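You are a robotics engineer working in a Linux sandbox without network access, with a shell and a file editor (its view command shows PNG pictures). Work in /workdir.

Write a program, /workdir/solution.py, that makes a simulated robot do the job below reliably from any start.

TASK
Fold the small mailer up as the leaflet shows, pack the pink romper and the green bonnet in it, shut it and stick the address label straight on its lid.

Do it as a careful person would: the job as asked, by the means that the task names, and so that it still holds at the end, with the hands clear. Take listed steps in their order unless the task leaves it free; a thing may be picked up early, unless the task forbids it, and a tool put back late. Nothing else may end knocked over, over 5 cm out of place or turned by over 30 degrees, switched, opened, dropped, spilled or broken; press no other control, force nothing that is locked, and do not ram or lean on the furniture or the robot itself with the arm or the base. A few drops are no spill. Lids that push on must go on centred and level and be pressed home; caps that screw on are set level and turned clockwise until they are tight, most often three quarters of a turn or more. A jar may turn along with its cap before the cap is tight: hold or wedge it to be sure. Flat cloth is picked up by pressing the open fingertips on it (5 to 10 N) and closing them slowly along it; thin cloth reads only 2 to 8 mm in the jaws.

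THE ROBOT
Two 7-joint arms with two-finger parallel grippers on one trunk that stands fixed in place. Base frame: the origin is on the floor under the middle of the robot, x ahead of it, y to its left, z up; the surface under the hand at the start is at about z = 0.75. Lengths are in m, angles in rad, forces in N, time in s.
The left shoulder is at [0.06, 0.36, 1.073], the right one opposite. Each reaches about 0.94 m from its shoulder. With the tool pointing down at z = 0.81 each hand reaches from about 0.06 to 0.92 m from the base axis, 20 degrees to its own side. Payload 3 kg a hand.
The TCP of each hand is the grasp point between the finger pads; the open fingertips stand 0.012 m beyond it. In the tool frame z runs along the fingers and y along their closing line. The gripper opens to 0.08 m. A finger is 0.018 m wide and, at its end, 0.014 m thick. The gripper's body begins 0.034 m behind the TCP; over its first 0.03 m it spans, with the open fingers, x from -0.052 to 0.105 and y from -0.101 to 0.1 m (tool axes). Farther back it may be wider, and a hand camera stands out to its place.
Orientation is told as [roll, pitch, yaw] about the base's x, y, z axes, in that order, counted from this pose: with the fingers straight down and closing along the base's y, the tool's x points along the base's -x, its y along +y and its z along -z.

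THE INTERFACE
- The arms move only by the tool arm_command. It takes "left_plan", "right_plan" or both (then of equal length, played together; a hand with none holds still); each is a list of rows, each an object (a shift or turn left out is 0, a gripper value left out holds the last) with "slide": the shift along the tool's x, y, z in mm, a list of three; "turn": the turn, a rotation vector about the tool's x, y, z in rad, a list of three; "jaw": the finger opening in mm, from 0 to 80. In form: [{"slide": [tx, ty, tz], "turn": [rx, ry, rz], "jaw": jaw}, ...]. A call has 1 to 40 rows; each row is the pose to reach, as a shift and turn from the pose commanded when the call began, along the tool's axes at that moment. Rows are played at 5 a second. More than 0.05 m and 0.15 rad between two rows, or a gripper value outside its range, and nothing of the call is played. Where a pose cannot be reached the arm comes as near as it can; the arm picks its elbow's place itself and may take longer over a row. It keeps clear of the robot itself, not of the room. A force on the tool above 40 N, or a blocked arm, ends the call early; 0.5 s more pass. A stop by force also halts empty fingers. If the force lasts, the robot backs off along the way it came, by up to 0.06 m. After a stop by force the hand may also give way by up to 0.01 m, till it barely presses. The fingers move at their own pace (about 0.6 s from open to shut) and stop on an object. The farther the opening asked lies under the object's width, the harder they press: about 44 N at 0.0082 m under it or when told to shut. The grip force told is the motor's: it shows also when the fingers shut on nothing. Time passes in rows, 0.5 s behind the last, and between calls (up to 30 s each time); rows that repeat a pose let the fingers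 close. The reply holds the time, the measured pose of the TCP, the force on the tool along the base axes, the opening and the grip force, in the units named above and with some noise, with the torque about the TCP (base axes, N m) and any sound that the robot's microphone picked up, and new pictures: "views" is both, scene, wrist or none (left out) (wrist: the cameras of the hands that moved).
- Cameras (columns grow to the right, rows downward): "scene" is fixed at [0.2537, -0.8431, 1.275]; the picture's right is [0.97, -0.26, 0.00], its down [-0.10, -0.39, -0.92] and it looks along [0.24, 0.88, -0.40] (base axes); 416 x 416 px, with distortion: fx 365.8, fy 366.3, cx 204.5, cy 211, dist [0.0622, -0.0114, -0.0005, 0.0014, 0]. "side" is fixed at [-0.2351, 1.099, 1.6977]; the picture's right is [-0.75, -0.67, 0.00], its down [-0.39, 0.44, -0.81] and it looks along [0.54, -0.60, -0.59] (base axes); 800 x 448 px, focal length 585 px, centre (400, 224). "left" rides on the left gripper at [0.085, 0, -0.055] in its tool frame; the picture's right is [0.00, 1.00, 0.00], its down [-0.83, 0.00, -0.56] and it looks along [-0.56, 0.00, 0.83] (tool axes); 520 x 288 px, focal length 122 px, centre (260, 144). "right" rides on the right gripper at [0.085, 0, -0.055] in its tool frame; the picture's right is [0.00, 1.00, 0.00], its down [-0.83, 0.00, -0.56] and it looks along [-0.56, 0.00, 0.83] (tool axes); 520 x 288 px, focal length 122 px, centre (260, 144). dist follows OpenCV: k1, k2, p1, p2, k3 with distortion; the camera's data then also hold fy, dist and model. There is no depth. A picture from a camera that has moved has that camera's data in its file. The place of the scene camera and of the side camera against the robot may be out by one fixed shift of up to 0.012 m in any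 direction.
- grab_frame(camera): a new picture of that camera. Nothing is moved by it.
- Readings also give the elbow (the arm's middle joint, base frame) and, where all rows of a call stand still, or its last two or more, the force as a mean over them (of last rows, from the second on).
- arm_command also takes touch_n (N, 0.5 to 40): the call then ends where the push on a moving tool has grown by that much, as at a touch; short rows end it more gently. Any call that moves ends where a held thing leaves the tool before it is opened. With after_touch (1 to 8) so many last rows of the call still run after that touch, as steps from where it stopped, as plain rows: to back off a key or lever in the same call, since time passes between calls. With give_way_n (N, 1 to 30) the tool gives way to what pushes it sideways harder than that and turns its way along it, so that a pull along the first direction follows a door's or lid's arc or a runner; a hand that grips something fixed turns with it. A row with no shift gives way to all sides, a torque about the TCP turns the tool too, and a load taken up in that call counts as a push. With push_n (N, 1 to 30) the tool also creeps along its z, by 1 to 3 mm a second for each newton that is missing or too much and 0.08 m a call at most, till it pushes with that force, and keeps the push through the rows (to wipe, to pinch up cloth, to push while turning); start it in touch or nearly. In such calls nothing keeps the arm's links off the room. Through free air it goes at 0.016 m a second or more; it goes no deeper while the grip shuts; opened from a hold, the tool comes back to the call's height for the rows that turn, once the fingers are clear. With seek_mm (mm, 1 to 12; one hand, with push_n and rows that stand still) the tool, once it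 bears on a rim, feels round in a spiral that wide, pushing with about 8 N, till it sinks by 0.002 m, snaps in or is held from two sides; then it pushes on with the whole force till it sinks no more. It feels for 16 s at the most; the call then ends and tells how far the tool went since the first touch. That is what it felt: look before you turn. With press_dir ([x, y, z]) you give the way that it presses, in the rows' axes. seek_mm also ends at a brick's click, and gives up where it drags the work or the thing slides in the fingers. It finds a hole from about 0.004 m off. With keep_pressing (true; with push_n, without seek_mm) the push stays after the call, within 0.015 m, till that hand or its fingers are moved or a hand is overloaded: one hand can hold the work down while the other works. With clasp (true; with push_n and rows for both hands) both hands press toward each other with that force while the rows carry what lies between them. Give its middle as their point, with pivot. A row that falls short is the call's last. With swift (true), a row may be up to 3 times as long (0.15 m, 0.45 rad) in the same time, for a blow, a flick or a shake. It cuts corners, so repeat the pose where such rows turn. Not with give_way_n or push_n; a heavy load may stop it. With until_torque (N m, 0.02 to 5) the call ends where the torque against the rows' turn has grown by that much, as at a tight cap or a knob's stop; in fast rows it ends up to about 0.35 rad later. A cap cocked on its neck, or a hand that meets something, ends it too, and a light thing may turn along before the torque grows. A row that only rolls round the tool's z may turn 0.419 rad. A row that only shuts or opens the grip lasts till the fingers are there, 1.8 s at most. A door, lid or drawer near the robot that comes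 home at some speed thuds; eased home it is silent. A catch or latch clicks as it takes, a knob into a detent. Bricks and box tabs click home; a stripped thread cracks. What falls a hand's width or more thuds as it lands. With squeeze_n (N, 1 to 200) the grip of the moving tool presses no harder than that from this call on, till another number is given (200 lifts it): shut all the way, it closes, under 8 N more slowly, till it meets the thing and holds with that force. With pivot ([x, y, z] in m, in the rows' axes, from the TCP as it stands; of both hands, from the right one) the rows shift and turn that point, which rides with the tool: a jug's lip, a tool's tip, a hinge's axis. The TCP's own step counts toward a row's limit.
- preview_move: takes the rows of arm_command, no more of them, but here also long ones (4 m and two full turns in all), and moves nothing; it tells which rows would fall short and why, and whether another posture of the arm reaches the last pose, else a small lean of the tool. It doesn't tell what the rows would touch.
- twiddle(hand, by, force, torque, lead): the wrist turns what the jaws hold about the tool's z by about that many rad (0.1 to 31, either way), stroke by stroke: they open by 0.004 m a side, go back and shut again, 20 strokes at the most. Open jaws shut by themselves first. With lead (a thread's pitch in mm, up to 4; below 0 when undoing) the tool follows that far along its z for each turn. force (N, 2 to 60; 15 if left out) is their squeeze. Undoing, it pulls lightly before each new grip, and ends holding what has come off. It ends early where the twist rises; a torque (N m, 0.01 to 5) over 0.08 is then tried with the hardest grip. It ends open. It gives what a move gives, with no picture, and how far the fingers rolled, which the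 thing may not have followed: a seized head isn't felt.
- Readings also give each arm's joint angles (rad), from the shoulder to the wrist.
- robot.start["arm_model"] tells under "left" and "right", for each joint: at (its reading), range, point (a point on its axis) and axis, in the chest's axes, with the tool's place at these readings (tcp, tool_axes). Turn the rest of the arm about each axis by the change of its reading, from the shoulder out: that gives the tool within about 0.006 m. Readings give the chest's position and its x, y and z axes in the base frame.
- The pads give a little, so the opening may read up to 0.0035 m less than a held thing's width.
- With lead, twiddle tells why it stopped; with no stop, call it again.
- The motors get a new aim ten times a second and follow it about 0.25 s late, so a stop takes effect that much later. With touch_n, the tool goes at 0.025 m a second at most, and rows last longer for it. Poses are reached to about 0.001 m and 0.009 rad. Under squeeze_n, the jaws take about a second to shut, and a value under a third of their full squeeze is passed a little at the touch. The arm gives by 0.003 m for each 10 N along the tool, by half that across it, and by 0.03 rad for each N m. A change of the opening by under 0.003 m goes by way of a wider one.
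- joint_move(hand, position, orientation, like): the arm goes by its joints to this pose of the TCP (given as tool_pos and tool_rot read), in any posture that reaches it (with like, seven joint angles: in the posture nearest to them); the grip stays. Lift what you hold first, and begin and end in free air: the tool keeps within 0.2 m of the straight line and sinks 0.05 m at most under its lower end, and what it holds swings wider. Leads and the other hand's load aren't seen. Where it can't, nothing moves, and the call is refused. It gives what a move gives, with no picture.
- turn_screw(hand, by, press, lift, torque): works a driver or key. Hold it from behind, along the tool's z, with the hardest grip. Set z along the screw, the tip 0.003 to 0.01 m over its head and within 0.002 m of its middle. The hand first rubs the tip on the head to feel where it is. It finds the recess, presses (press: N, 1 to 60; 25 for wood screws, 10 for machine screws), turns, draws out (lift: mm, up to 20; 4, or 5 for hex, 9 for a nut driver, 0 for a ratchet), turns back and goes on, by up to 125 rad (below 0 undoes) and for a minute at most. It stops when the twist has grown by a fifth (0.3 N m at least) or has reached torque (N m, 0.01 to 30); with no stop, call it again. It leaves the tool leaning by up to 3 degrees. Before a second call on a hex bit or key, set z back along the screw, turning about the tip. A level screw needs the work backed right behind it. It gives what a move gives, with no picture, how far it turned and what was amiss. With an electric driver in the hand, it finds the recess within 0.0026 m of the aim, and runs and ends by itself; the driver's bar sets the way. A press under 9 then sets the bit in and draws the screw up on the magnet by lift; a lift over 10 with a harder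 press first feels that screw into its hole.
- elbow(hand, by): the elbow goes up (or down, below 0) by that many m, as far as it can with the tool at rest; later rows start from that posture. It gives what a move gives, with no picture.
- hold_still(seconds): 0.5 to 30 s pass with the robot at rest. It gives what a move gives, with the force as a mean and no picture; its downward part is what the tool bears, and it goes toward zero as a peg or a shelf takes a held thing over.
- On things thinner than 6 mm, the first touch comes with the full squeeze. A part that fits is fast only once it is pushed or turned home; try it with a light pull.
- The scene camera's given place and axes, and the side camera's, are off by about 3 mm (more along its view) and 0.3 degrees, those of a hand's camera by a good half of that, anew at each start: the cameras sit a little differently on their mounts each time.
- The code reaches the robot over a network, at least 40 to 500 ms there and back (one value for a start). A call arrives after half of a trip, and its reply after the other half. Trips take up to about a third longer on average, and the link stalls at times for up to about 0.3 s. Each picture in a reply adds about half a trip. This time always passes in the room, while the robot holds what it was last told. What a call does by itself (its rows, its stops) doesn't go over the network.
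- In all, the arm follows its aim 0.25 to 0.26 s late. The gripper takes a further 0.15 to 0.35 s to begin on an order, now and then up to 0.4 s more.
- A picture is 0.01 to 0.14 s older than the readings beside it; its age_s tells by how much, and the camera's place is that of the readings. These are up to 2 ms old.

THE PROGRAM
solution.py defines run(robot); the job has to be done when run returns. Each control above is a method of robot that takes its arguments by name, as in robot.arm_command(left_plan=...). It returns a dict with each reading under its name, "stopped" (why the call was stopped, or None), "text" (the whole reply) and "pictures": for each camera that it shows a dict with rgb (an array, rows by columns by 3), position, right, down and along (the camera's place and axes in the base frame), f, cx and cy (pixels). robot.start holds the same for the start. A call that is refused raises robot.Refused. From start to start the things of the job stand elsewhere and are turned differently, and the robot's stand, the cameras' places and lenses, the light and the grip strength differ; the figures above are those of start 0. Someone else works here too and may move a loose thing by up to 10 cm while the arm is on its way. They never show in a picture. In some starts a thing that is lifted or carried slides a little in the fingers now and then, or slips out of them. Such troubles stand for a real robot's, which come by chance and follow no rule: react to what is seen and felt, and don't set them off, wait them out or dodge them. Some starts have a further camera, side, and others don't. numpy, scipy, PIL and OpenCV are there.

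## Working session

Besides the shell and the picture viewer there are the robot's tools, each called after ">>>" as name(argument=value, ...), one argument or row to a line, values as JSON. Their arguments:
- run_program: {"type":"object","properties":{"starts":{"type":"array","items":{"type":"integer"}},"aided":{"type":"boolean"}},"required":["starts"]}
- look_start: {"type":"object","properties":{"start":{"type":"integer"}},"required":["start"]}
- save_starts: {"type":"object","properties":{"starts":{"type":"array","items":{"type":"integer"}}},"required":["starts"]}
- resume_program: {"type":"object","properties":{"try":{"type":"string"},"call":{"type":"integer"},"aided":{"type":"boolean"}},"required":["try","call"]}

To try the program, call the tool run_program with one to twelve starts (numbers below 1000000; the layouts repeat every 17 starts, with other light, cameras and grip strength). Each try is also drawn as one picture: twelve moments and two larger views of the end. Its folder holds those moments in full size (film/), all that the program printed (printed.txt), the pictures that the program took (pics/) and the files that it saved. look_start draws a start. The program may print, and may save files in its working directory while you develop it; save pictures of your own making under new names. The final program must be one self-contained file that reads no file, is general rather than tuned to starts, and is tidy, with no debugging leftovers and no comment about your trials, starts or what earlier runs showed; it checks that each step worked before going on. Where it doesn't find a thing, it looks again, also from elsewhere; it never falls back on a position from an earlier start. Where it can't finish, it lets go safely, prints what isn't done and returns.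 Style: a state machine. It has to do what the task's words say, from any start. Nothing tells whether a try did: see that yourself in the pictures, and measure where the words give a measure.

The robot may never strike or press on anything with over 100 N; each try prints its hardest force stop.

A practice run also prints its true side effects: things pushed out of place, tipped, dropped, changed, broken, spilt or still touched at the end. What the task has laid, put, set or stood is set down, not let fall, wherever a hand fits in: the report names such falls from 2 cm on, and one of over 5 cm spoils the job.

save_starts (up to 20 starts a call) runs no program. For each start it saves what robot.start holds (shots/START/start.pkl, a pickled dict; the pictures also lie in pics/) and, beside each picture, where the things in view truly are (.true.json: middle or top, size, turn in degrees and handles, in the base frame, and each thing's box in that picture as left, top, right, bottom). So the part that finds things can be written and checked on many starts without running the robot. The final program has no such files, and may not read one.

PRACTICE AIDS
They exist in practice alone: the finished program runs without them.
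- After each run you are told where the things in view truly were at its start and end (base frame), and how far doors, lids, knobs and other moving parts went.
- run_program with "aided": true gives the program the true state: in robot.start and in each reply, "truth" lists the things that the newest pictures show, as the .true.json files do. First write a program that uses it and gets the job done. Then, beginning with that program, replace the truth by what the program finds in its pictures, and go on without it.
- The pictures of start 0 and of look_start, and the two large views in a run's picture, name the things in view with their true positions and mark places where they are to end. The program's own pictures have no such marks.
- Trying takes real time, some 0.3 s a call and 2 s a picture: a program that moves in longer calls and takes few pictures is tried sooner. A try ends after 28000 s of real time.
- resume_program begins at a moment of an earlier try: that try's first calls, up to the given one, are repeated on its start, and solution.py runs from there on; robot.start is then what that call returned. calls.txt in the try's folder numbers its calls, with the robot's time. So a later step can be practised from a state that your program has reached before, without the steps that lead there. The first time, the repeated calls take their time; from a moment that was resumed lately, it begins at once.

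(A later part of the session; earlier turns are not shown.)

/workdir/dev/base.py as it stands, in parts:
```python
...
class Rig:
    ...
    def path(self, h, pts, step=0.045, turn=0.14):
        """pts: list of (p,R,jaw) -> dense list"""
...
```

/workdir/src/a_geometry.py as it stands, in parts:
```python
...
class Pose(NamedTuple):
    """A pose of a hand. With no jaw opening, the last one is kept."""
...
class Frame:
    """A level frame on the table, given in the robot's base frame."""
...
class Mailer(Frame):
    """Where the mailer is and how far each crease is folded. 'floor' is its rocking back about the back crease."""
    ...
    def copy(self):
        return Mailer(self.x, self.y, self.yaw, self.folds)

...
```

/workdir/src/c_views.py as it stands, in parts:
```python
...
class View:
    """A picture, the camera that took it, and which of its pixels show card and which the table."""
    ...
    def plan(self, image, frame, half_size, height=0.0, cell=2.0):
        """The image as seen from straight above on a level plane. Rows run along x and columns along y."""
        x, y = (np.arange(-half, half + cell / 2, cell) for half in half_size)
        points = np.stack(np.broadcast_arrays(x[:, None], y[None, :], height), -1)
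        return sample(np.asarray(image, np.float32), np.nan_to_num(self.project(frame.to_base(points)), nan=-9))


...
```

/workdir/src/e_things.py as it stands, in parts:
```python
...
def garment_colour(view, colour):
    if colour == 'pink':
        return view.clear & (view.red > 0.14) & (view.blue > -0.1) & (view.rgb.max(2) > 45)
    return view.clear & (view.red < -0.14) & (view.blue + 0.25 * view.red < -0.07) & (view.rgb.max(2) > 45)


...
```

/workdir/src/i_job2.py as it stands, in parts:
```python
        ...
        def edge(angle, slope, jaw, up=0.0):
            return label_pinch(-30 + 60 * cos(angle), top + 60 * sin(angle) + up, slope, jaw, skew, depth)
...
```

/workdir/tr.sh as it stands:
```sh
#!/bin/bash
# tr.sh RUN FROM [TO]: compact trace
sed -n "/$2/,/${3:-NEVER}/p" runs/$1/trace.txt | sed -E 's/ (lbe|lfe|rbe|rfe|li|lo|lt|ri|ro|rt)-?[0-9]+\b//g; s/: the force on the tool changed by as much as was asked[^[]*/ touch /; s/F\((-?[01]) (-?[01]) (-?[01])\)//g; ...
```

```bash
cd /workdir && for s in 1 3 7 8; do echo "--- $s"; W=190 ./tr.sh 069_start$s "== fold_right" "== pack_romper" | grep -E "latch|hold_back|let_go|fold_side:12(09|10|11)|LOOK.*[rl]o[+-]" ; done | cut -c1-190; cat dev/data.py
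```

```text
--- 1
   LOOK 112 0.7s err(0.3 0.7 -0.3) mis 0.015/0.013 ro+1  true(555.4 -49.4 0.3) fr78 box(555 -49 1) y0 t0
116 t283 fold_side:1209  L(-48.6 69.2 40.5)F(-1 -2 11)w3.1  [fr89 box(556 -49 1) y0 t0]
117 t286 fold_side:1210  l(-48.5 69.7 40.5)F(1 -2 10)w3.1 R(-14.1 -170.1 120.9)w70.0  [fr89 box(556 -49 1) y0 t0]
118 t288 fold_side:1211  l(-48.4 69.8 40.6)F(-0 -2 10)w3.1 R(-13.0 -112.7 108.1)w69.3  [fr89 box(556 -48 1) y0 t0]
119 t290 let_go_wall:1011  L(-50.7 70.4 38.8)w29.7  [fr86 box(556 -47 0) y0 t0]
120 t292 let_go_wall:1012  L(-63.8 87.8 151.4)w29.7  [ba73 fr85 LID1 box(556 -47 0) y0 t0]
121 t294 hold_back_upright:1269  L(107.1 59.0 186.2)w80.0  [ba73 fr84 LID1 tu1 box(555 -39 0) y0 t0]
122 t296 hold_back_upright:1270  L(107.1 59.2 186.3)w2.6  [ba72 fr84 box(555 -39 1) y0 t0]
123 t298 hold_back_upright:1273  L(40.3 61.2 198.2)w2.6  [ba91 fr83 LID1 tu-1 box(555 -36 2) y0 t1]
124 t301 latch:1279  R(-12.6 -88.0 70.1)F(-1 -0 2)w69.9  [ba90 fr82 LID1 box(554 -36 2) y0 t1]
125 t302 latch:1281  R(-12.2 -82.4 55.0)F(0 2 2)w59.9  [ba90 fr83 LID1 box(554 -38 2) y0 t1]
126 t305 latch:1281  R(-11.9 -80.9 39.6)w54.1  [ba90 fr83 LID1 box(553 -38 2) y0 t1]
127 t306 latch:1281  R(-11.7 -84.6 25.8)F(-0 2 1)w47.2  [ba90 fr83 LID1 box(553 -38 2) y0 t1]
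128 t308 latch:1282  l(40.7 59.1 198.3)F(-0 -3 0)w2.6 R(-12.3 -91.8 27.4)F(0 4 1)w28.5  [ba89 fr83 LID1 box(552 -43 3) y0 t2]
129 t310 latch:1283  l(39.4 57.8 196.5)F(-0 -7 -4)w2.6 R(-11.4 -97.6 29.6)F(-1 9 4)w9.1  [ba91 fr83 LID1 box(553 -47 3) y1 t1]
130 t311 latch:1284  l(39.4 57.7 196.5)F(1 -9 -3)w2.6 R(-11.3 -97.7 29.5)F(0 9 5)w9.4  [ba91 fr83 LID1 box(553 -47 3) y1 t1]
131 t314 latch:1285  l(38.8 56.8 195.4)F(0 -12 -4)w2.7 R(-9.6 -95.8 23.1)F(0 10 14)w9.8 | heard: click  [ba91 fr83 LID1 box(553 -44 1) y2 t0]
132 t316 latch:1286  l(39.8 60.0 195.7)F(2 -4 -5)w2.7 R(-10.5 -99.8 22.8)F(-2 3 7)w29.4  [ba91 fr83 box(553 -40 1) y1 t0]
133 t318 latch:1287  R(-31.9 -160.5 148.6)w29.4  [ba91 box(553 -40 3) y0 t1]
   LOOK 139 1.0s err(0.3 0.7 -0.5) mis 0.004/0.018 fr-3 ba+2 ro+1  true(552.5 -39.9 0.0) box(553 -40 0) y0 t0
   LOOK 174 0.4s err(0.5 -0.5 0.0) mis 0.023/0.015 lo+2  true(558.1 -50.3 -0.0) fr84 box(558 -50 1) y0 t1
178 t437 fold_side:1209  R(-48.1 -67.7 40.8)F(-3 0 16)w2.4  [fr90 box(560 -50 0) y0 t0]
179 t440 fold_side:1210  L(-12.3 171.3 120.3)F(-0 1 2)w69.9 r(-47.8 -68.1 40.7)F(-1 2 13)w2.5  [ba87 fr90 box(560 -51 1) y0 t0]
180 t443 fold_side:1211  L(-12.7 113.8 108.1)w69.9 r(-47.4 -68.4 40.7)F(-2 -1 15)w2.5  [fr90 box(560 -51 0) y0 t0]
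181 t445 latch:1279  L(-14.8 89.3 70.6)w70.2 r(-47.3 -68.3 40.7)F(-1 -2 13)w2.5  [fr90 box(560 -51 1) y0 t0]
182 t446 latch:1281  L(-13.6 83.8 54.4)F(-0 -1 2)w59.7 r(-47.2 -68.3 40.7)F(-2 -0 14)w2.6  [fr90 box(560 -51 0) y0 t0]
183 t449 latch:1281  L(-14.5 82.0 39.9)w53.9 r(-47.2 -68.2 40.7)F(-2 -1 14)w2.6  [fr90 box(560 -50 0) y0 t0]
184 t450 latch:1281  L(-14.1 85.9 26.7)w47.2 r(-47.2 -68.2 40.6)F(-1 -1 15)w2.6  [fr90 box(560 -50 1) y0 t0]
185 t452 latch:1282  L(-14.3 94.0 26.0)F(0 -2 -0)w28.4 r(-47.2 -68.2 40.6)F(-1 -0 16)w2.6  [fr90 box(560 -50 1) y0 t0]
186 t454 latch:1283  L(-13.7 101.4 29.1)F(-0 -0 4)w8.8 r(-47.1 -67.7 40.6)F(-1 -0 14)w2.8  [fr89 box(560 -50 0) y0 t0]
187 t455 latch:1284  L(-13.7 101.4 29.0)F(-1 0 6)w9.3 r(-47.1 -67.7 40.5)F(1 1 12)w2.8  [fr89 box(560 -50 0) y0 t0]
188 t458 latch:1285  L(-12.6 101.2 22.0)F(-4 2 18)w9.5 r(-47.0 -67.7 40.5)F(2 0 12)w2.8 | heard: click  [fr89 box(560 -50 0) y0 t0]
189 t460 latch:1286  L(-12.6 101.1 21.9)F(1 1 6)w30.5 r(-46.9 -67.7 40.4)F(-0 0 14)w2.8  [fr89 box(560 -50 0) y0 t0]
190 t462 latch:1287  L(-32.9 161.5 149.8)w30.5 r(-46.9 -67.8 40.3)F(0 -1 13)w2.8  [ba87 fr89 box(561 -50 1) y0 t0]
191 t464 let_go_wall:1011  R(-48.8 -68.7 39.1)w29.8  [ba87 fr89 box(559 -50 0) y0 t0]
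192 t465 let_go_wall:1012  R(-61.7 -90.5 151.8)w29.8  [lfe89 box(559 -50 0) y0 t0]
   LOOK 196 0.7s err(1.0 0.0 -0.3) mis 0.003/0.006 fr+3 ba-1 lo+0  true(558.7 -50.3 0.3) box(559 -50 0) y0 t0
--- 3
   LOOK 121 0.4s err(-0.5 -0.3 -0.0) mis 0.012/0.011 ro+2  true(553.6 -102.9 0.3) fr78 box(554 -103 1) y0 t0
125 t311 fold_side:1209  L(-48.2 69.3 39.2)F(0 2 8)w2.5  [fr89 box(555 -103 0) y1 t0]
126 t314 fold_side:1210  l(-48.0 69.2 39.2)F(1 2 9)w2.5 R(-11.7 -170.2 121.3)w69.6  [fr90 box(554 -103 0) y0 t0]
127 t317 fold_side:1211  l(-48.1 69.2 39.1)F(0 3 8)w2.5 R(-11.4 -111.3 108.1)F(0 -2 0)w69.4  [fr90 box(554 -103 1) y0 t0]
128 t318 let_go_wall:1011  L(-49.2 68.9 39.3)w30.1  [fr86 box(554 -103 0) y1 t0]
129 t320 let_go_wall:1012  L(-63.5 89.7 151.1)w30.1  [ba74 fr86 LID1 box(554 -102 0) y0 t0]
130 t323 hold_back_upright:1269  L(104.3 59.8 190.2)w80.1  [ba74 fr84 LID1 tu1 box(553 -97 0) y0 t0]
131 t324 hold_back_upright:1270  L(103.8 59.6 189.4)w2.8  [ba74 fr84 box(553 -97 0) y0 t0]
132 t327 hold_back_upright:1273  L(41.2 59.7 197.3)F(0 1 3)w2.8  [ba91 fr84 LID2 box(552 -97 0) y0 t0]
133 t330 latch:1279  R(-11.2 -86.3 70.6)F(-2 -0 1)w69.6  [ba91 fr83 LID2 tu-1 box(552 -98 0) y0 t0]
134 t331 latch:1281  l(40.9 59.0 197.2)F(0 -0 3)w2.8 R(-11.9 -81.6 56.2)w59.2  [ba91 fr83 LID2 tu-1 box(552 -98 0) y0 t0]
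135 t333 latch:1281  l(40.9 59.1 197.2)F(1 -1 3)w2.8 R(-11.2 -80.8 41.0)w53.5  [ba91 fr83 LID1 tu-1 box(552 -98 0) y0 t0]
136 t334 latch:1281  l(40.9 59.0 197.2)F(1 -1 3)w2.8 R(-11.3 -83.3 27.7)w46.8  [ba91 fr83 LID1 tu-1 box(552 -98 0) y0 t0]
137 t336 latch:1282  l(41.0 58.9 197.2)F(-0 -0 3)w2.8 R(-10.7 -91.0 27.6)w27.9  [ba91 fr83 LID1 tu-1 box(553 -98 1) y1 t0]
138 t338 latch:1283  l(40.0 56.9 197.3)F(0 -6 2)w2.8 R(-10.9 -97.9 29.6)F(-0 6 5)w9.0  [ba91 fr83 LID2 tu-1 box(553 -101 1) y1 t0]
139 t340 latch:1284  l(40.0 56.9 197.4)F(0 -5 3)w2.8 R(-11.2 -97.9 29.7)F(-0 6 5)w9.1  [ba91 fr83 LID2 tu-1 box(553 -101 1) y1 t0]
140 t342 latch:1285  l(39.8 56.8 197.2)F(0 -7 2)w2.8 R(-9.9 -97.6 22.5)F(-1 4 14)w9.3 | heard: click  [ba91 fr83 LID2 tu-1 box(553 -101 0) y1 t0]
141 t344 latch:1286  l(40.0 56.9 197.2)F(0 -6 1)w2.8 R(-10.7 -99.2 22.5)F(1 3 6)w30.7  [ba91 fr83 LID2 tu-1 box(553 -100 0) y1 t0]
142 t346 latch:1287  l(41.0 58.7 197.2)F(-0 -1 3)w2.8 R(-31.8 -159.1 148.7)w30.7  [ba91 LID1 box(552 -98 1) y0 t0]
   LOOK 183 0.8s err(-0.4 0.3 0.3) mis 0.030/0.023 lo+2  true(555.1 -105.6 -0.6) fr83 box(555 -106 1) y-1 t0
187 t471 fold_side:1209  l(-14.3 120.5 120.3)F(-1 0 2)w0.0 R(-48.0 -68.4 39.1)F(-1 2 6)w2.8  [fr89 box(557 -108 0) y-1 t0]
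188 t473 fold_side:1210  L(-12.0 171.7 119.5)w69.7 r(-47.8 -69.1 39.0)F(1 1 5)w2.8  [ba88 fr89 box(557 -109 1) y-1 t0]
189 t476 fold_side:1211  L(-12.1 113.4 105.0)F(0 2 0)w69.4 r(-47.9 -69.3 39.0)F(-0 -0 6)w2.8  [fr89 box(557 -109 1) y-1 t0]
190 t479 latch:1279  L(-12.6 88.8 68.4)w69.4 r(-48.0 -69.6 38.9)F(0 -1 6)w2.8  [fr89 box(556 -109 0) y-1 t0]
191 t481 latch:1281  L(-12.4 83.5 53.7)F(1 -0 2)w59.9 r(-48.0 -69.4 38.9)F(-1 -1 8)w2.8  [fr89 box(556 -109 0) y-1 t0]
192 t483 latch:1281  L(-12.4 82.3 38.6)w54.1 r(-48.1 -69.1 38.9)F(-1 -1 8)w2.8  [fr89 box(556 -108 0) y-1 t0]
193 t485 latch:1281  L(-11.9 85.0 26.0)w47.0 r(-48.1 -69.1 38.9)F(0 0 5)w2.8  [fr89 box(556 -108 0) y0 t0]
194 t486 latch:1282  L(-12.5 92.9 25.3)F(1 -3 0)w28.6 r(-48.1 -68.8 38.9)F(-1 1 8)w2.8  [fr89 box(555 -108 0) y0 t0]
195 t488 latch:1283  L(-11.7 99.0 28.2)F(-1 -7 4)w9.3 r(-48.0 -67.4 39.0)F(1 5 6)w2.8  [fr89 box(556 -106 0) y0 t0]
196 t490 latch:1284  L(-11.7 98.9 28.1)F(-0 -6 5)w9.5 r(-48.1 -67.4 38.9)F(1 6 6)w2.8
197 t492 latch:1285  L(-10.8 98.9 22.2)F(-3 -2 17)w9.5 r(-48.1 -67.5 38.8)F(1 5 3)w2.8 | heard: click  [fr89 box(556 -107 0) y0 t0]
198 t494 latch:1286  L(-11.0 99.4 22.0)F(-0 -3 10)w30.4 r(-48.1 -67.6 38.8)F(0 4 6)w2.8  [fr89 box(556 -107 0) y0 t0]
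199 t497 latch:1287  L(-31.9 160.5 146.5)w30.4 r(-48.3 -69.0 38.6)F(-0 1 7)w2.8  [ba87 fr89 box(556 -108 1) y0 t0]
200 t498 let_go_wall:1011  R(-49.5 -69.3 39.9)w29.8  [ba87 fr89 box(554 -109 0) y0 t0]
201 t500 let_go_wall:1012  R(-64.7 -89.8 151.4)w29.8  [lbe89 box(554 -109 0) y0 t0]
   LOOK 205 0.8s err(0.1 3.3 0.2) mis 0.000/0.000 fr+3 ba-1 lo+2  true(554.3 -108.7 -0.3) box(554 -109 0) y0 t0
--- 7
   LOOK 121 0.4s err(0.5 0.2 -0.3) mis 0.005/0.002 ro+2  true(555.9 51.0 0.0) fr78 box(556 51 1) y0 t0
125 t292 fold_side:1209  L(-48.1 69.3 39.1)F(-1 -2 8)w3.0  [fr90 box(557 52 1) y0 t0]
126 t294 fold_side:1210  l(-48.2 69.5 39.1)F(1 -1 8)w3.0 R(-12.4 -169.4 121.3)w69.9  [fr90 box(557 52 1) y0 t0]
127 t297 fold_side:1211  l(-48.1 69.7 39.0)F(-0 -0 8)w3.0 R(-11.9 -112.2 108.3)w69.8  [fr90 box(557 52 1) y0 t0]
128 t298 let_go_wall:1011  L(-49.7 70.4 39.1)w30.0 r(-11.9 -111.9 108.1)F(-0 -0 2)w70.0  [fr89 box(557 53 0) y0 t0]
129 t300 let_go_wall:1012  L(-64.4 89.8 151.6)w30.0  [ba72 fr86 LID1 box(557 54 0) y0 t0]
130 t303 hold_back_upright:1269  L(107.2 60.2 189.6)w80.1 r(-11.9 -112.0 107.8)F(1 -1 2)w70.0  [ba72 fr86 LID1 tu1 box(556 59 0) y-1 t0]
131 t304 hold_back_upright:1270  L(107.4 60.5 189.4)w2.7 r(-12.0 -112.1 107.9)F(1 -1 2)w69.9  [ba72 fr85 box(556 59 1) y0 t0]
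132 t307 hold_back_upright:1273  L(40.9 60.3 198.2)F(1 2 3)w2.7  [ba91 fr85 LID2 box(555 59 0) y0 t0]
133 t309 latch:1279  R(-11.2 -86.5 70.8)w70.0  [ba91 fr84 LID2 box(555 58 1) y0 t0]
134 t310 latch:1281  l(40.5 59.6 198.0)F(-1 0 3)w2.7 R(-11.7 -81.2 55.6)F(1 1 2)w59.9  [ba91 fr84 LID1 box(555 58 0) y0 t0]
135 t312 latch:1281  l(40.6 59.6 197.9)F(1 -0 4)w2.7 R(-11.4 -80.2 40.5)F(0 2 2)w54.7  [ba91 fr84 LID1 box(555 58 0) y0 t0]
136 t314 latch:1281  l(40.6 59.7 197.9)F(1 -1 4)w2.7 R(-11.4 -82.9 27.2)w46.6  [ba91 fr84 LID1 box(555 58 0) y0 t0]
137 t315 latch:1282  l(40.7 59.3 198.2)F(-0 -1 4)w2.7 R(-12.2 -91.2 26.6)F(-0 2 -1)w28.3  [ba91 fr84 LID1 box(555 56 1) y0 t0]
138 t317 latch:1283  l(40.4 58.2 198.5)F(-0 -4 4)w2.7 R(-11.3 -97.2 29.8)F(1 6 2)w8.9  [ba91 fr84 LID1 box(555 54 2) y0 t1]
139 t318 latch:1284  l(40.4 58.2 198.5)F(1 -6 4)w2.7 R(-11.0 -97.3 29.6)F(-1 6 4)w9.5  [ba91 fr84 LID1 box(556 54 1) y0 t1]
140 t321 latch:1285  l(39.8 57.1 197.9)F(2 -7 3)w2.7 R(-9.7 -97.0 22.8)F(-0 5 13)w9.6 | heard: click  [ba91 fr84 LID2 box(556 55 0) y1 t0]
141 t323 latch:1286  l(39.9 57.1 198.0)F(0 -7 2)w2.7 R(-10.7 -98.0 22.7)F(-0 4 6)w29.7  [ba91 fr84 LID2 box(556 55 0) y0 t0]
142 t325 latch:1287  l(40.7 59.3 198.1)F(-1 -1 3)w2.7 R(-31.8 -160.1 149.2)w29.7  [ba91 LID1 box(555 57 1) y0 t0]
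   LOOK 148 0.7s err(-0.8 1.2 -0.6) mis 0.000/0.023 fr-1 ba+2 ro+1  true(555.0 57.1 0.0) box(555 57 0) y0 t0
   LOOK 183 0.5s err(0.4 -0.6 0.2) mis 0.017/0.006 lo+2  true(559.4 -11.8 -0.2) fr83 box(559 -12 2) y0 t1
187 t442 fold_side:1209  R(-47.8 -70.0 39.7)F(-0 1 9)w2.7  [fr90 box(561 -13 1) y0 t0]
188 t444 fold_side:1210  L(-11.6 170.1 121.1)w69.9 r(-47.7 -70.1 39.7)F(-1 1 8)w2.7  [ba87 fr90 box(561 -14 1) y0 t0]
189 t447 fold_side:1211  L(-11.5 112.2 107.2)w69.8 r(-47.7 -70.3 39.7)F(-1 -2 10)w2.7  [fr90 box(561 -14 1) y0 t0]
190 t449 latch:1279  L(-11.9 87.6 69.9)w69.9 r(-47.7 -70.4 39.6)F(-0 0 8)w2.7  [fr90 box(561 -14 1) y0 t0]
191 t451 latch:1281  L(-11.3 82.1 55.0)w60.2 r(-47.7 -70.4 39.6)F(-0 -1 10)w2.7  [fr90 box(561 -14 0) y0 t0]
192 t453 latch:1281  L(-11.2 81.6 40.3)F(-0 -1 2)w54.2 r(-47.7 -70.3 39.6)F(-1 -0 11)w2.7  [fr90 box(561 -14 0) y0 t0]
193 t454 latch:1281  L(-11.0 83.6 27.0)w47.4 r(-47.7 -70.2 39.6)F(1 -0 8)w2.7  [fr90 box(561 -14 0) y0 t0]
194 t456 latch:1282  L(-11.7 92.1 27.1)w31.2 r(-47.9 -70.1 39.6)F(-2 -1 10)w2.7  [fr90 box(561 -13 1) y0 t0]
195 t458 latch:1283  L(-10.8 99.8 29.6)F(0 -0 6)w9.1 r(-47.6 -69.5 39.5)F(2 2 7)w2.7  [fr89 box(561 -13 0) y0 t0]
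196 t460 latch:1284  L(-10.8 99.9 29.5)F(1 -1 5)w9.2 r(-47.6 -69.5 39.5)F(2 2 8)w2.7
197 t462 latch:1285  L(-10.2 99.7 21.9)F(-1 -0 15)w9.3 r(-47.6 -69.6 39.4)F(1 2 8)w2.7 | heard: click  [fr89 box(561 -13 0) y0 t0]
198 t464 latch:1286  L(-10.4 99.9 21.9)F(2 -0 7)w30.4 r(-47.6 -69.6 39.4)F(1 1 8)w2.7  [fr89 box(561 -13 0) y0 t0]
199 t466 latch:1287  L(-32.4 159.9 149.0)w30.4 r(-47.6 -69.9 39.4)F(0 1 8)w2.7  [ba87 fr89 box(561 -13 1) y0 t0]
200 t467 let_go_wall:1011  R(-48.6 -70.2 39.5)w29.6  [ba87 fr89 box(561 -14 0) y0 t0]
201 t469 let_go_wall:1012  R(-63.6 -89.7 150.2)w29.6  [lfe89 box(561 -14 0) y0 t0]
   LOOK 205 0.6s err(2.1 3.0 0.2) mis 0.000/0.000 fr+2 ba-1 lo+3  true(560.7 -13.7 -0.3) box(561 -14 0) y0 t0
--- 8
   LOOK 121 0.4s err(0.1 0.2 -0.2) mis 0.011/0.009 ro+1  true(556.9 -49.9 0.5) fr77 box(557 -50 1) y0 t0
125 t293 fold_side:1209  L(-48.0 69.2 39.0)F(0 -1 7)w2.7  [fr89 box(558 -50 1) y1 t0]
126 t296 fold_side:1210  l(-48.0 69.4 39.0)F(-1 2 9)w2.7 R(-11.6 -170.9 121.3)w70.4  [fr89 box(558 -50 1) y1 t0]
127 t298 fold_side:1211  l(-48.0 69.6 39.0)F(-0 -0 7)w2.7 R(-12.0 -111.4 106.6)F(-0 -1 2)w70.0  [fr89 box(558 -50 1) y1 t0]
128 t300 let_go_wall:1011  L(-49.5 69.9 38.8)w29.9 r(-12.0 -111.1 106.9)F(0 0 2)w70.6  [fr87 box(558 -48 0) y1 t0]
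129 t301 let_go_wall:1012  L(-63.7 88.1 150.9)F(-1 1 -2)w29.9  [ba73 fr86 LID1 box(558 -48 1) y1 t0]
130 t304 hold_back_upright:1269  L(107.6 59.3 190.3)w79.9  [ba73 fr85 LID1 tu1 box(557 -44 0) y0 t0]
131 t306 hold_back_upright:1270  L(107.5 59.0 190.1)w2.9 r(-12.1 -111.4 106.5)F(1 0 2)w70.5  [ba73 fr85 box(557 -44 0) y0 t0]
132 t308 hold_back_upright:1273  L(42.0 59.8 198.9)F(-0 0 3)w2.9 r(-12.2 -111.4 106.5)F(0 -0 2)w70.5  [ba91 fr84 LID2 box(557 -43 0) y0 t0]
133 t310 latch:1279  l(42.4 60.0 198.9)F(1 2 2)w2.9 R(-12.5 -87.7 69.8)w70.6  [ba91 fr84 LID2 box(557 -43 0) y0 t0]
134 t312 latch:1281  l(42.3 59.7 198.9)F(1 1 3)w2.9 R(-12.3 -81.7 55.6)F(2 0 3)w60.3  [ba91 fr84 LID1 box(557 -43 0) y0 t0]
135 t314 latch:1281  l(42.3 59.5 198.9)F(-0 -1 3)w2.9 R(-12.7 -81.0 40.5)F(-1 1 2)w54.6  [ba91 fr84 LID1 box(557 -44 0) y0 t0]
136 t316 latch:1281  l(42.3 59.5 198.9)F(0 -1 4)w2.9 R(-12.2 -83.9 26.4)w47.0  [ba91 fr84 LID1 box(557 -44 0) y0 t0]
137 t317 latch:1282  l(42.4 59.3 199.0)F(-0 -0 4)w2.9 R(-10.9 -91.7 27.3)w28.1  [ba91 fr84 LID1 box(558 -45 1) y1 t0]
138 t319 latch:1283  l(41.4 56.8 198.8)F(1 -8 3)w2.9 R(-10.5 -97.9 29.7)F(1 8 5)w8.7  [ba91 fr84 LID2 box(558 -47 1) y1 t0]
139 t321 latch:1284  l(41.5 57.0 198.8)F(0 -7 2)w2.9 R(-10.8 -97.9 29.8)F(0 7 5)w9.2  [ba91 fr84 LID2 box(558 -47 1) y1 t0]
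140 t323 latch:1285  l(41.3 56.7 198.7)F(0 -7 2)w2.9 R(-9.6 -98.1 22.6)F(-0 6 14)w9.4 | heard: click  [ba91 fr84 LID2 box(558 -47 0) y1 t0]
141 t325 latch:1286  l(41.4 56.9 198.7)F(-1 -7 2)w2.9 R(-10.6 -99.5 22.6)F(0 4 7)w30.4  [ba91 fr84 LID2 box(558 -47 0) y1 t0]
142 t327 latch:1287  l(42.5 59.6 198.9)F(0 -0 3)w2.9 R(-32.5 -160.9 149.2)w30.4  [ba91 LID1 box(557 -44 1) y0 t0]
   LOOK 148 0.9s err(-1.7 2.3 0.2) mis 0.000/0.025 fr-2 ba+3 ro+1  true(557.5 -43.9 0.0) box(557 -44 0) y0 t0
   LOOK 183 0.4s err(-0.5 0.3 0.3) mis 0.005/0.005 lo+2  true(558.9 -55.9 -0.6) fr84 box(559 -56 1) y-1 t0
187 t444 fold_side:1209  l(-14.5 118.2 122.7)F(-0 2 1)w0.2 R(-47.0 -68.9 40.0)F(-1 1 12)w2.6  [fr90 box(560 -58 0) y0 t0]
188 t447 fold_side:1210  L(-12.0 168.2 121.7)w70.0 r(-46.8 -69.1 39.9)F(0 0 11)w2.6  [ba87 fr90 box(560 -58 1) y0 t0]
189 t450 fold_side:1211  L(-13.0 111.2 108.0)w69.8 r(-46.7 -69.3 39.9)F(0 0 10)w2.6  [fr90 box(560 -58 1) y0 t0]
190 t452 latch:1279  L(-12.5 86.6 71.0)w70.0 r(-46.7 -69.4 39.8)F(-1 -0 11)w2.6  [fr90 box(560 -58 1) y0 t0]
191 t454 latch:1281  L(-13.4 81.6 56.6)F(-0 -1 2)w60.2 r(-46.7 -69.4 39.8)F(-0 -1 11)w2.6  [fr90 box(560 -58 1) y0 t0]
192 t456 latch:1281  L(-12.9 79.8 41.4)w53.9 r(-46.7 -69.4 39.7)F(-1 0 13)w2.6  [fr90 box(560 -58 1) y0 t0]
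193 t457 latch:1281  L(-12.8 82.3 28.5)F(-1 -2 1)w47.2 r(-46.7 -69.4 39.7)F(-1 1 11)w2.6  [fr90 box(560 -58 1) y0 t0]
194 t459 latch:1282  L(-12.9 91.0 28.0)F(0 -2 0)w28.5 r(-46.9 -69.6 39.6)F(-0 0 10)w2.6  [fr90 box(560 -58 1) y0 t0]
195 t461 latch:1283  L(-12.7 98.1 31.0)F(0 -3 4)w9.1 r(-46.9 -69.1 39.5)F(0 1 9)w2.6  [fr90 box(560 -58 1) y0 t0]
196 t462 latch:1284  L(-12.5 98.1 31.0)F(-2 -1 6)w9.1 r(-46.9 -69.1 39.5)F(1 2 9)w2.6  [fr90 box(560 -58 0) y0 t0]
197 t465 latch:1285  L(-11.7 98.2 22.5)F(-1 -0 12)w9.6 r(-46.9 -69.1 39.4)F(1 2 10)w2.6 | heard: click  [fr90 box(560 -57 0) y0 t0]
198 t467 latch:1286  L(-12.0 98.6 22.5)F(-1 -1 3)w30.4 r(-46.9 -69.1 39.3)F(-1 2 12)w2.6  [fr90 box(560 -57 0) y0 t0]
199 t469 latch:1287  L(-32.8 159.8 150.0)w30.4 r(-46.9 -69.3 39.3)F(-0 1 10)w2.6  [ba87 fr90 box(560 -58 1) y0 t0]
200 t470 let_go_wall:1011  R(-47.8 -69.6 39.2)w29.7  [ba87 fr90 box(559 -58 0) y0 t0]
201 t472 let_go_wall:1012  R(-63.5 -89.1 151.7)w29.7  [lfe89 box(559 -58 0) y0 t0]
   LOOK 205 0.8s err(1.0 1.4 -0.7) mis 0.000/0.000 fr+3 ba-2 lo+1  true(559.3 -58.3 -0.3) box(559 -58 0) y0 t0
import json, glob, cv2, numpy as np, os, re
def picture(f):
    c=json.load(open(f[:-4]+'.json')); c['rgb']=cv2.imread(f)[:,:,::-1].copy(); return c
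def survey(n,run='061'):
    d='/workdir/runs/%s_start%d/'%(run,n); log=json.load(open(d+'log.json'))
    F=[f for f in sorted(glob.glob(d+'pics/*.png')) if '/000_' not in f]
    T={}
    for e in log: T.update({t['name'].replace('small mailer ',''):t for t in e[2]})
    return [(e[0],e[1],picture(f)) for e,f in zip(log,F)],T
def true_flat(T):
    ref={'small mailer':(0,0),'front wall':(-81,0),'back wall':(81,0),'lid':(160.25,0),'tuck flap':(236,0)}
    piv={'front wall':(-48.5,0),'back wall':(48.5,0),'lid':(113.5,0),'tuck flap':(207,0),'small mailer':(0,0)}
    for s,k in(('left',1),('right',-1)): piv.update({s+' outer wall':(0,103.3*k),s+' wall top':(0,168.3*k),s+' inner wall':(0,175.3*k)})
    A=np.array([piv[n] for n in piv if n in T],float); W=np.array([T[n].get('pivot',T[n]['centre'])[:2] for n in piv if n in T])*1000
    a,w=A-A.mean(0),W-W.mean(0); y=np.arctan2((a[:,0]*w[:,1]-a[:,1]*w[:,0]).sum(),(a*w).sum()); R=np.array([[np.cos(y),-np.sin(y)],[np.sin(y),np.cos(y)]])
    return (*(W.mean(0)-R@A.mean(0)),np.degrees(y))
SURV=[0,10,2,11,7,3,12,9,5,13,1,16]
```

```bash
cd /workdir && cat > dev/looks.py <<'EOF'
"""rebuild the views of a recorded look with the current sources"""
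import pickle, glob, json, cv2, numpy as np, types, sys
S = types.ModuleType('S'); sys.modules['S'] = S
src = '\n'.join(open(f).read() for f in sorted(glob.glob('/workdir/src/*.py')))
exec(compile(src, 'src', 'exec'), S.__dict__)
def picture(f):
    c = json.load(open(f[:-4] + '.json')); c['rgb'] = cv2.imread(f)[:, :, ::-1].copy(); return c
def load(run):
    d = '/workdir/runs/%s/' % run
    L = pickle.load(open(d + 'looks.pkl', 'rb'))
    F = [f for f in sorted(glob.glob(d + 'pics/*.png')) if '/000_' not in f]
    calls = [int(l.split()[0].rstrip(':.')) for l in open(d + 'calls.txt') if 'grab_frame' in l]
    calls = calls[len(calls) - len(F):]
    pic = dict(zip(calls, F))
    for e in L: e['files'] = [pic.get(v[0]) for v in e['views']]
    return L
def views(e):
    return [S.View(c, picture(f), m.copy(), [S.Pose(*h) for h in hands], edge and S.Frame(*edge[:3])) for (n, c, hands, m, edge), f in zip(e['views'], e['files'])]
EOF
head -5 runs/069_start1/calls.txt; python3 - <<'EOF'
import sys; sys.path.insert(0,'/workdir/dev')
from looks import *
rows=[]
for s in (1,7,8,3):
    for e in load('069_start%d'%s):
        if e['kind']=='packed':
            v,=views(e); box=S.Mailer(*e['box'])
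            P=np.dstack([v.plan(v.rgb[...,k],box,(70,120),20,1.0) for k in range(3)])
            red=v.plan(v.red,box,(40,80),20,2.0); blue=v.plan(v.blue,box,(40,80),20,2.0)
            print(s,e['colour'],e['got'],'red',np.percentile(red,(2,10,25,50,75,90,98)).round(2),'blue',np.percentile(blue,(2,10,25,50,75,90,98)).round(2))
            m=v.plan(S.garment_colour(v,e['colour']),box,(70,120),20,1.0)
            rows.append(np.hstack([np.clip(P*1.4,0,255),np.dstack([m*255]*3)])[::-1])
rows.append(rows[0]*0)
im=np.hstack([np.vstack(rows[:4]),np.vstack(rows[4:8])]).astype(np.uint8)
cv2.imwrite('/workdir/v/a.png',cv2.resize(im[:,:,::-1],None,fx=1.4,fy=1.4))
EOF
```

```text
1 1.1 s joint_move
2 2.5 s joint_move
3 4.4 s arm_command
4 4.5 s grab_frame
5 4.8 s grab_frame
1 pink 371.03125 red [-0.    0.02  0.06  0.12  0.2   0.26  0.29] blue [-0.46 -0.39 -0.31 -0.05  0.01  0.02  0.03]
7 pink 2268.5859375 red [-0.01  0.02  0.07  0.16  0.19  0.21  0.23] blue [-0.36 -0.31 -0.28 -0.06  0.01  0.04  0.05]
7 green 624.81640625 red [-0.14 -0.12 -0.07  0.    0.12  0.18  0.21] blue [-0.36 -0.29 -0.11 -0.07 -0.01  0.01  0.03]
8 pink 1699.76171875 red [-0.01  0.02  0.08  0.15  0.2   0.22  0.25] blue [-0.35 -0.28 -0.24 -0.01  0.07  0.09  0.1 ]
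8 green 342.19921875 red [-0.14 -0.13 -0.09 -0.01  0.06  0.19  0.23] blue [-0.33 -0.25 -0.04 -0.01  0.04  0.06  0.08]
3 pink 2543.5625 red [-0.01  0.01  0.07  0.16  0.2   0.22  0.28] blue [-0.37 -0.29 -0.25  0.01  0.08  0.11  0.12]
3 green 1983.65234375 red [-0.19 -0.16 -0.11 -0.01  0.09  0.19  0.23] blue [-0.39 -0.26 -0.08 -0.02  0.03  0.05  0.06]
```

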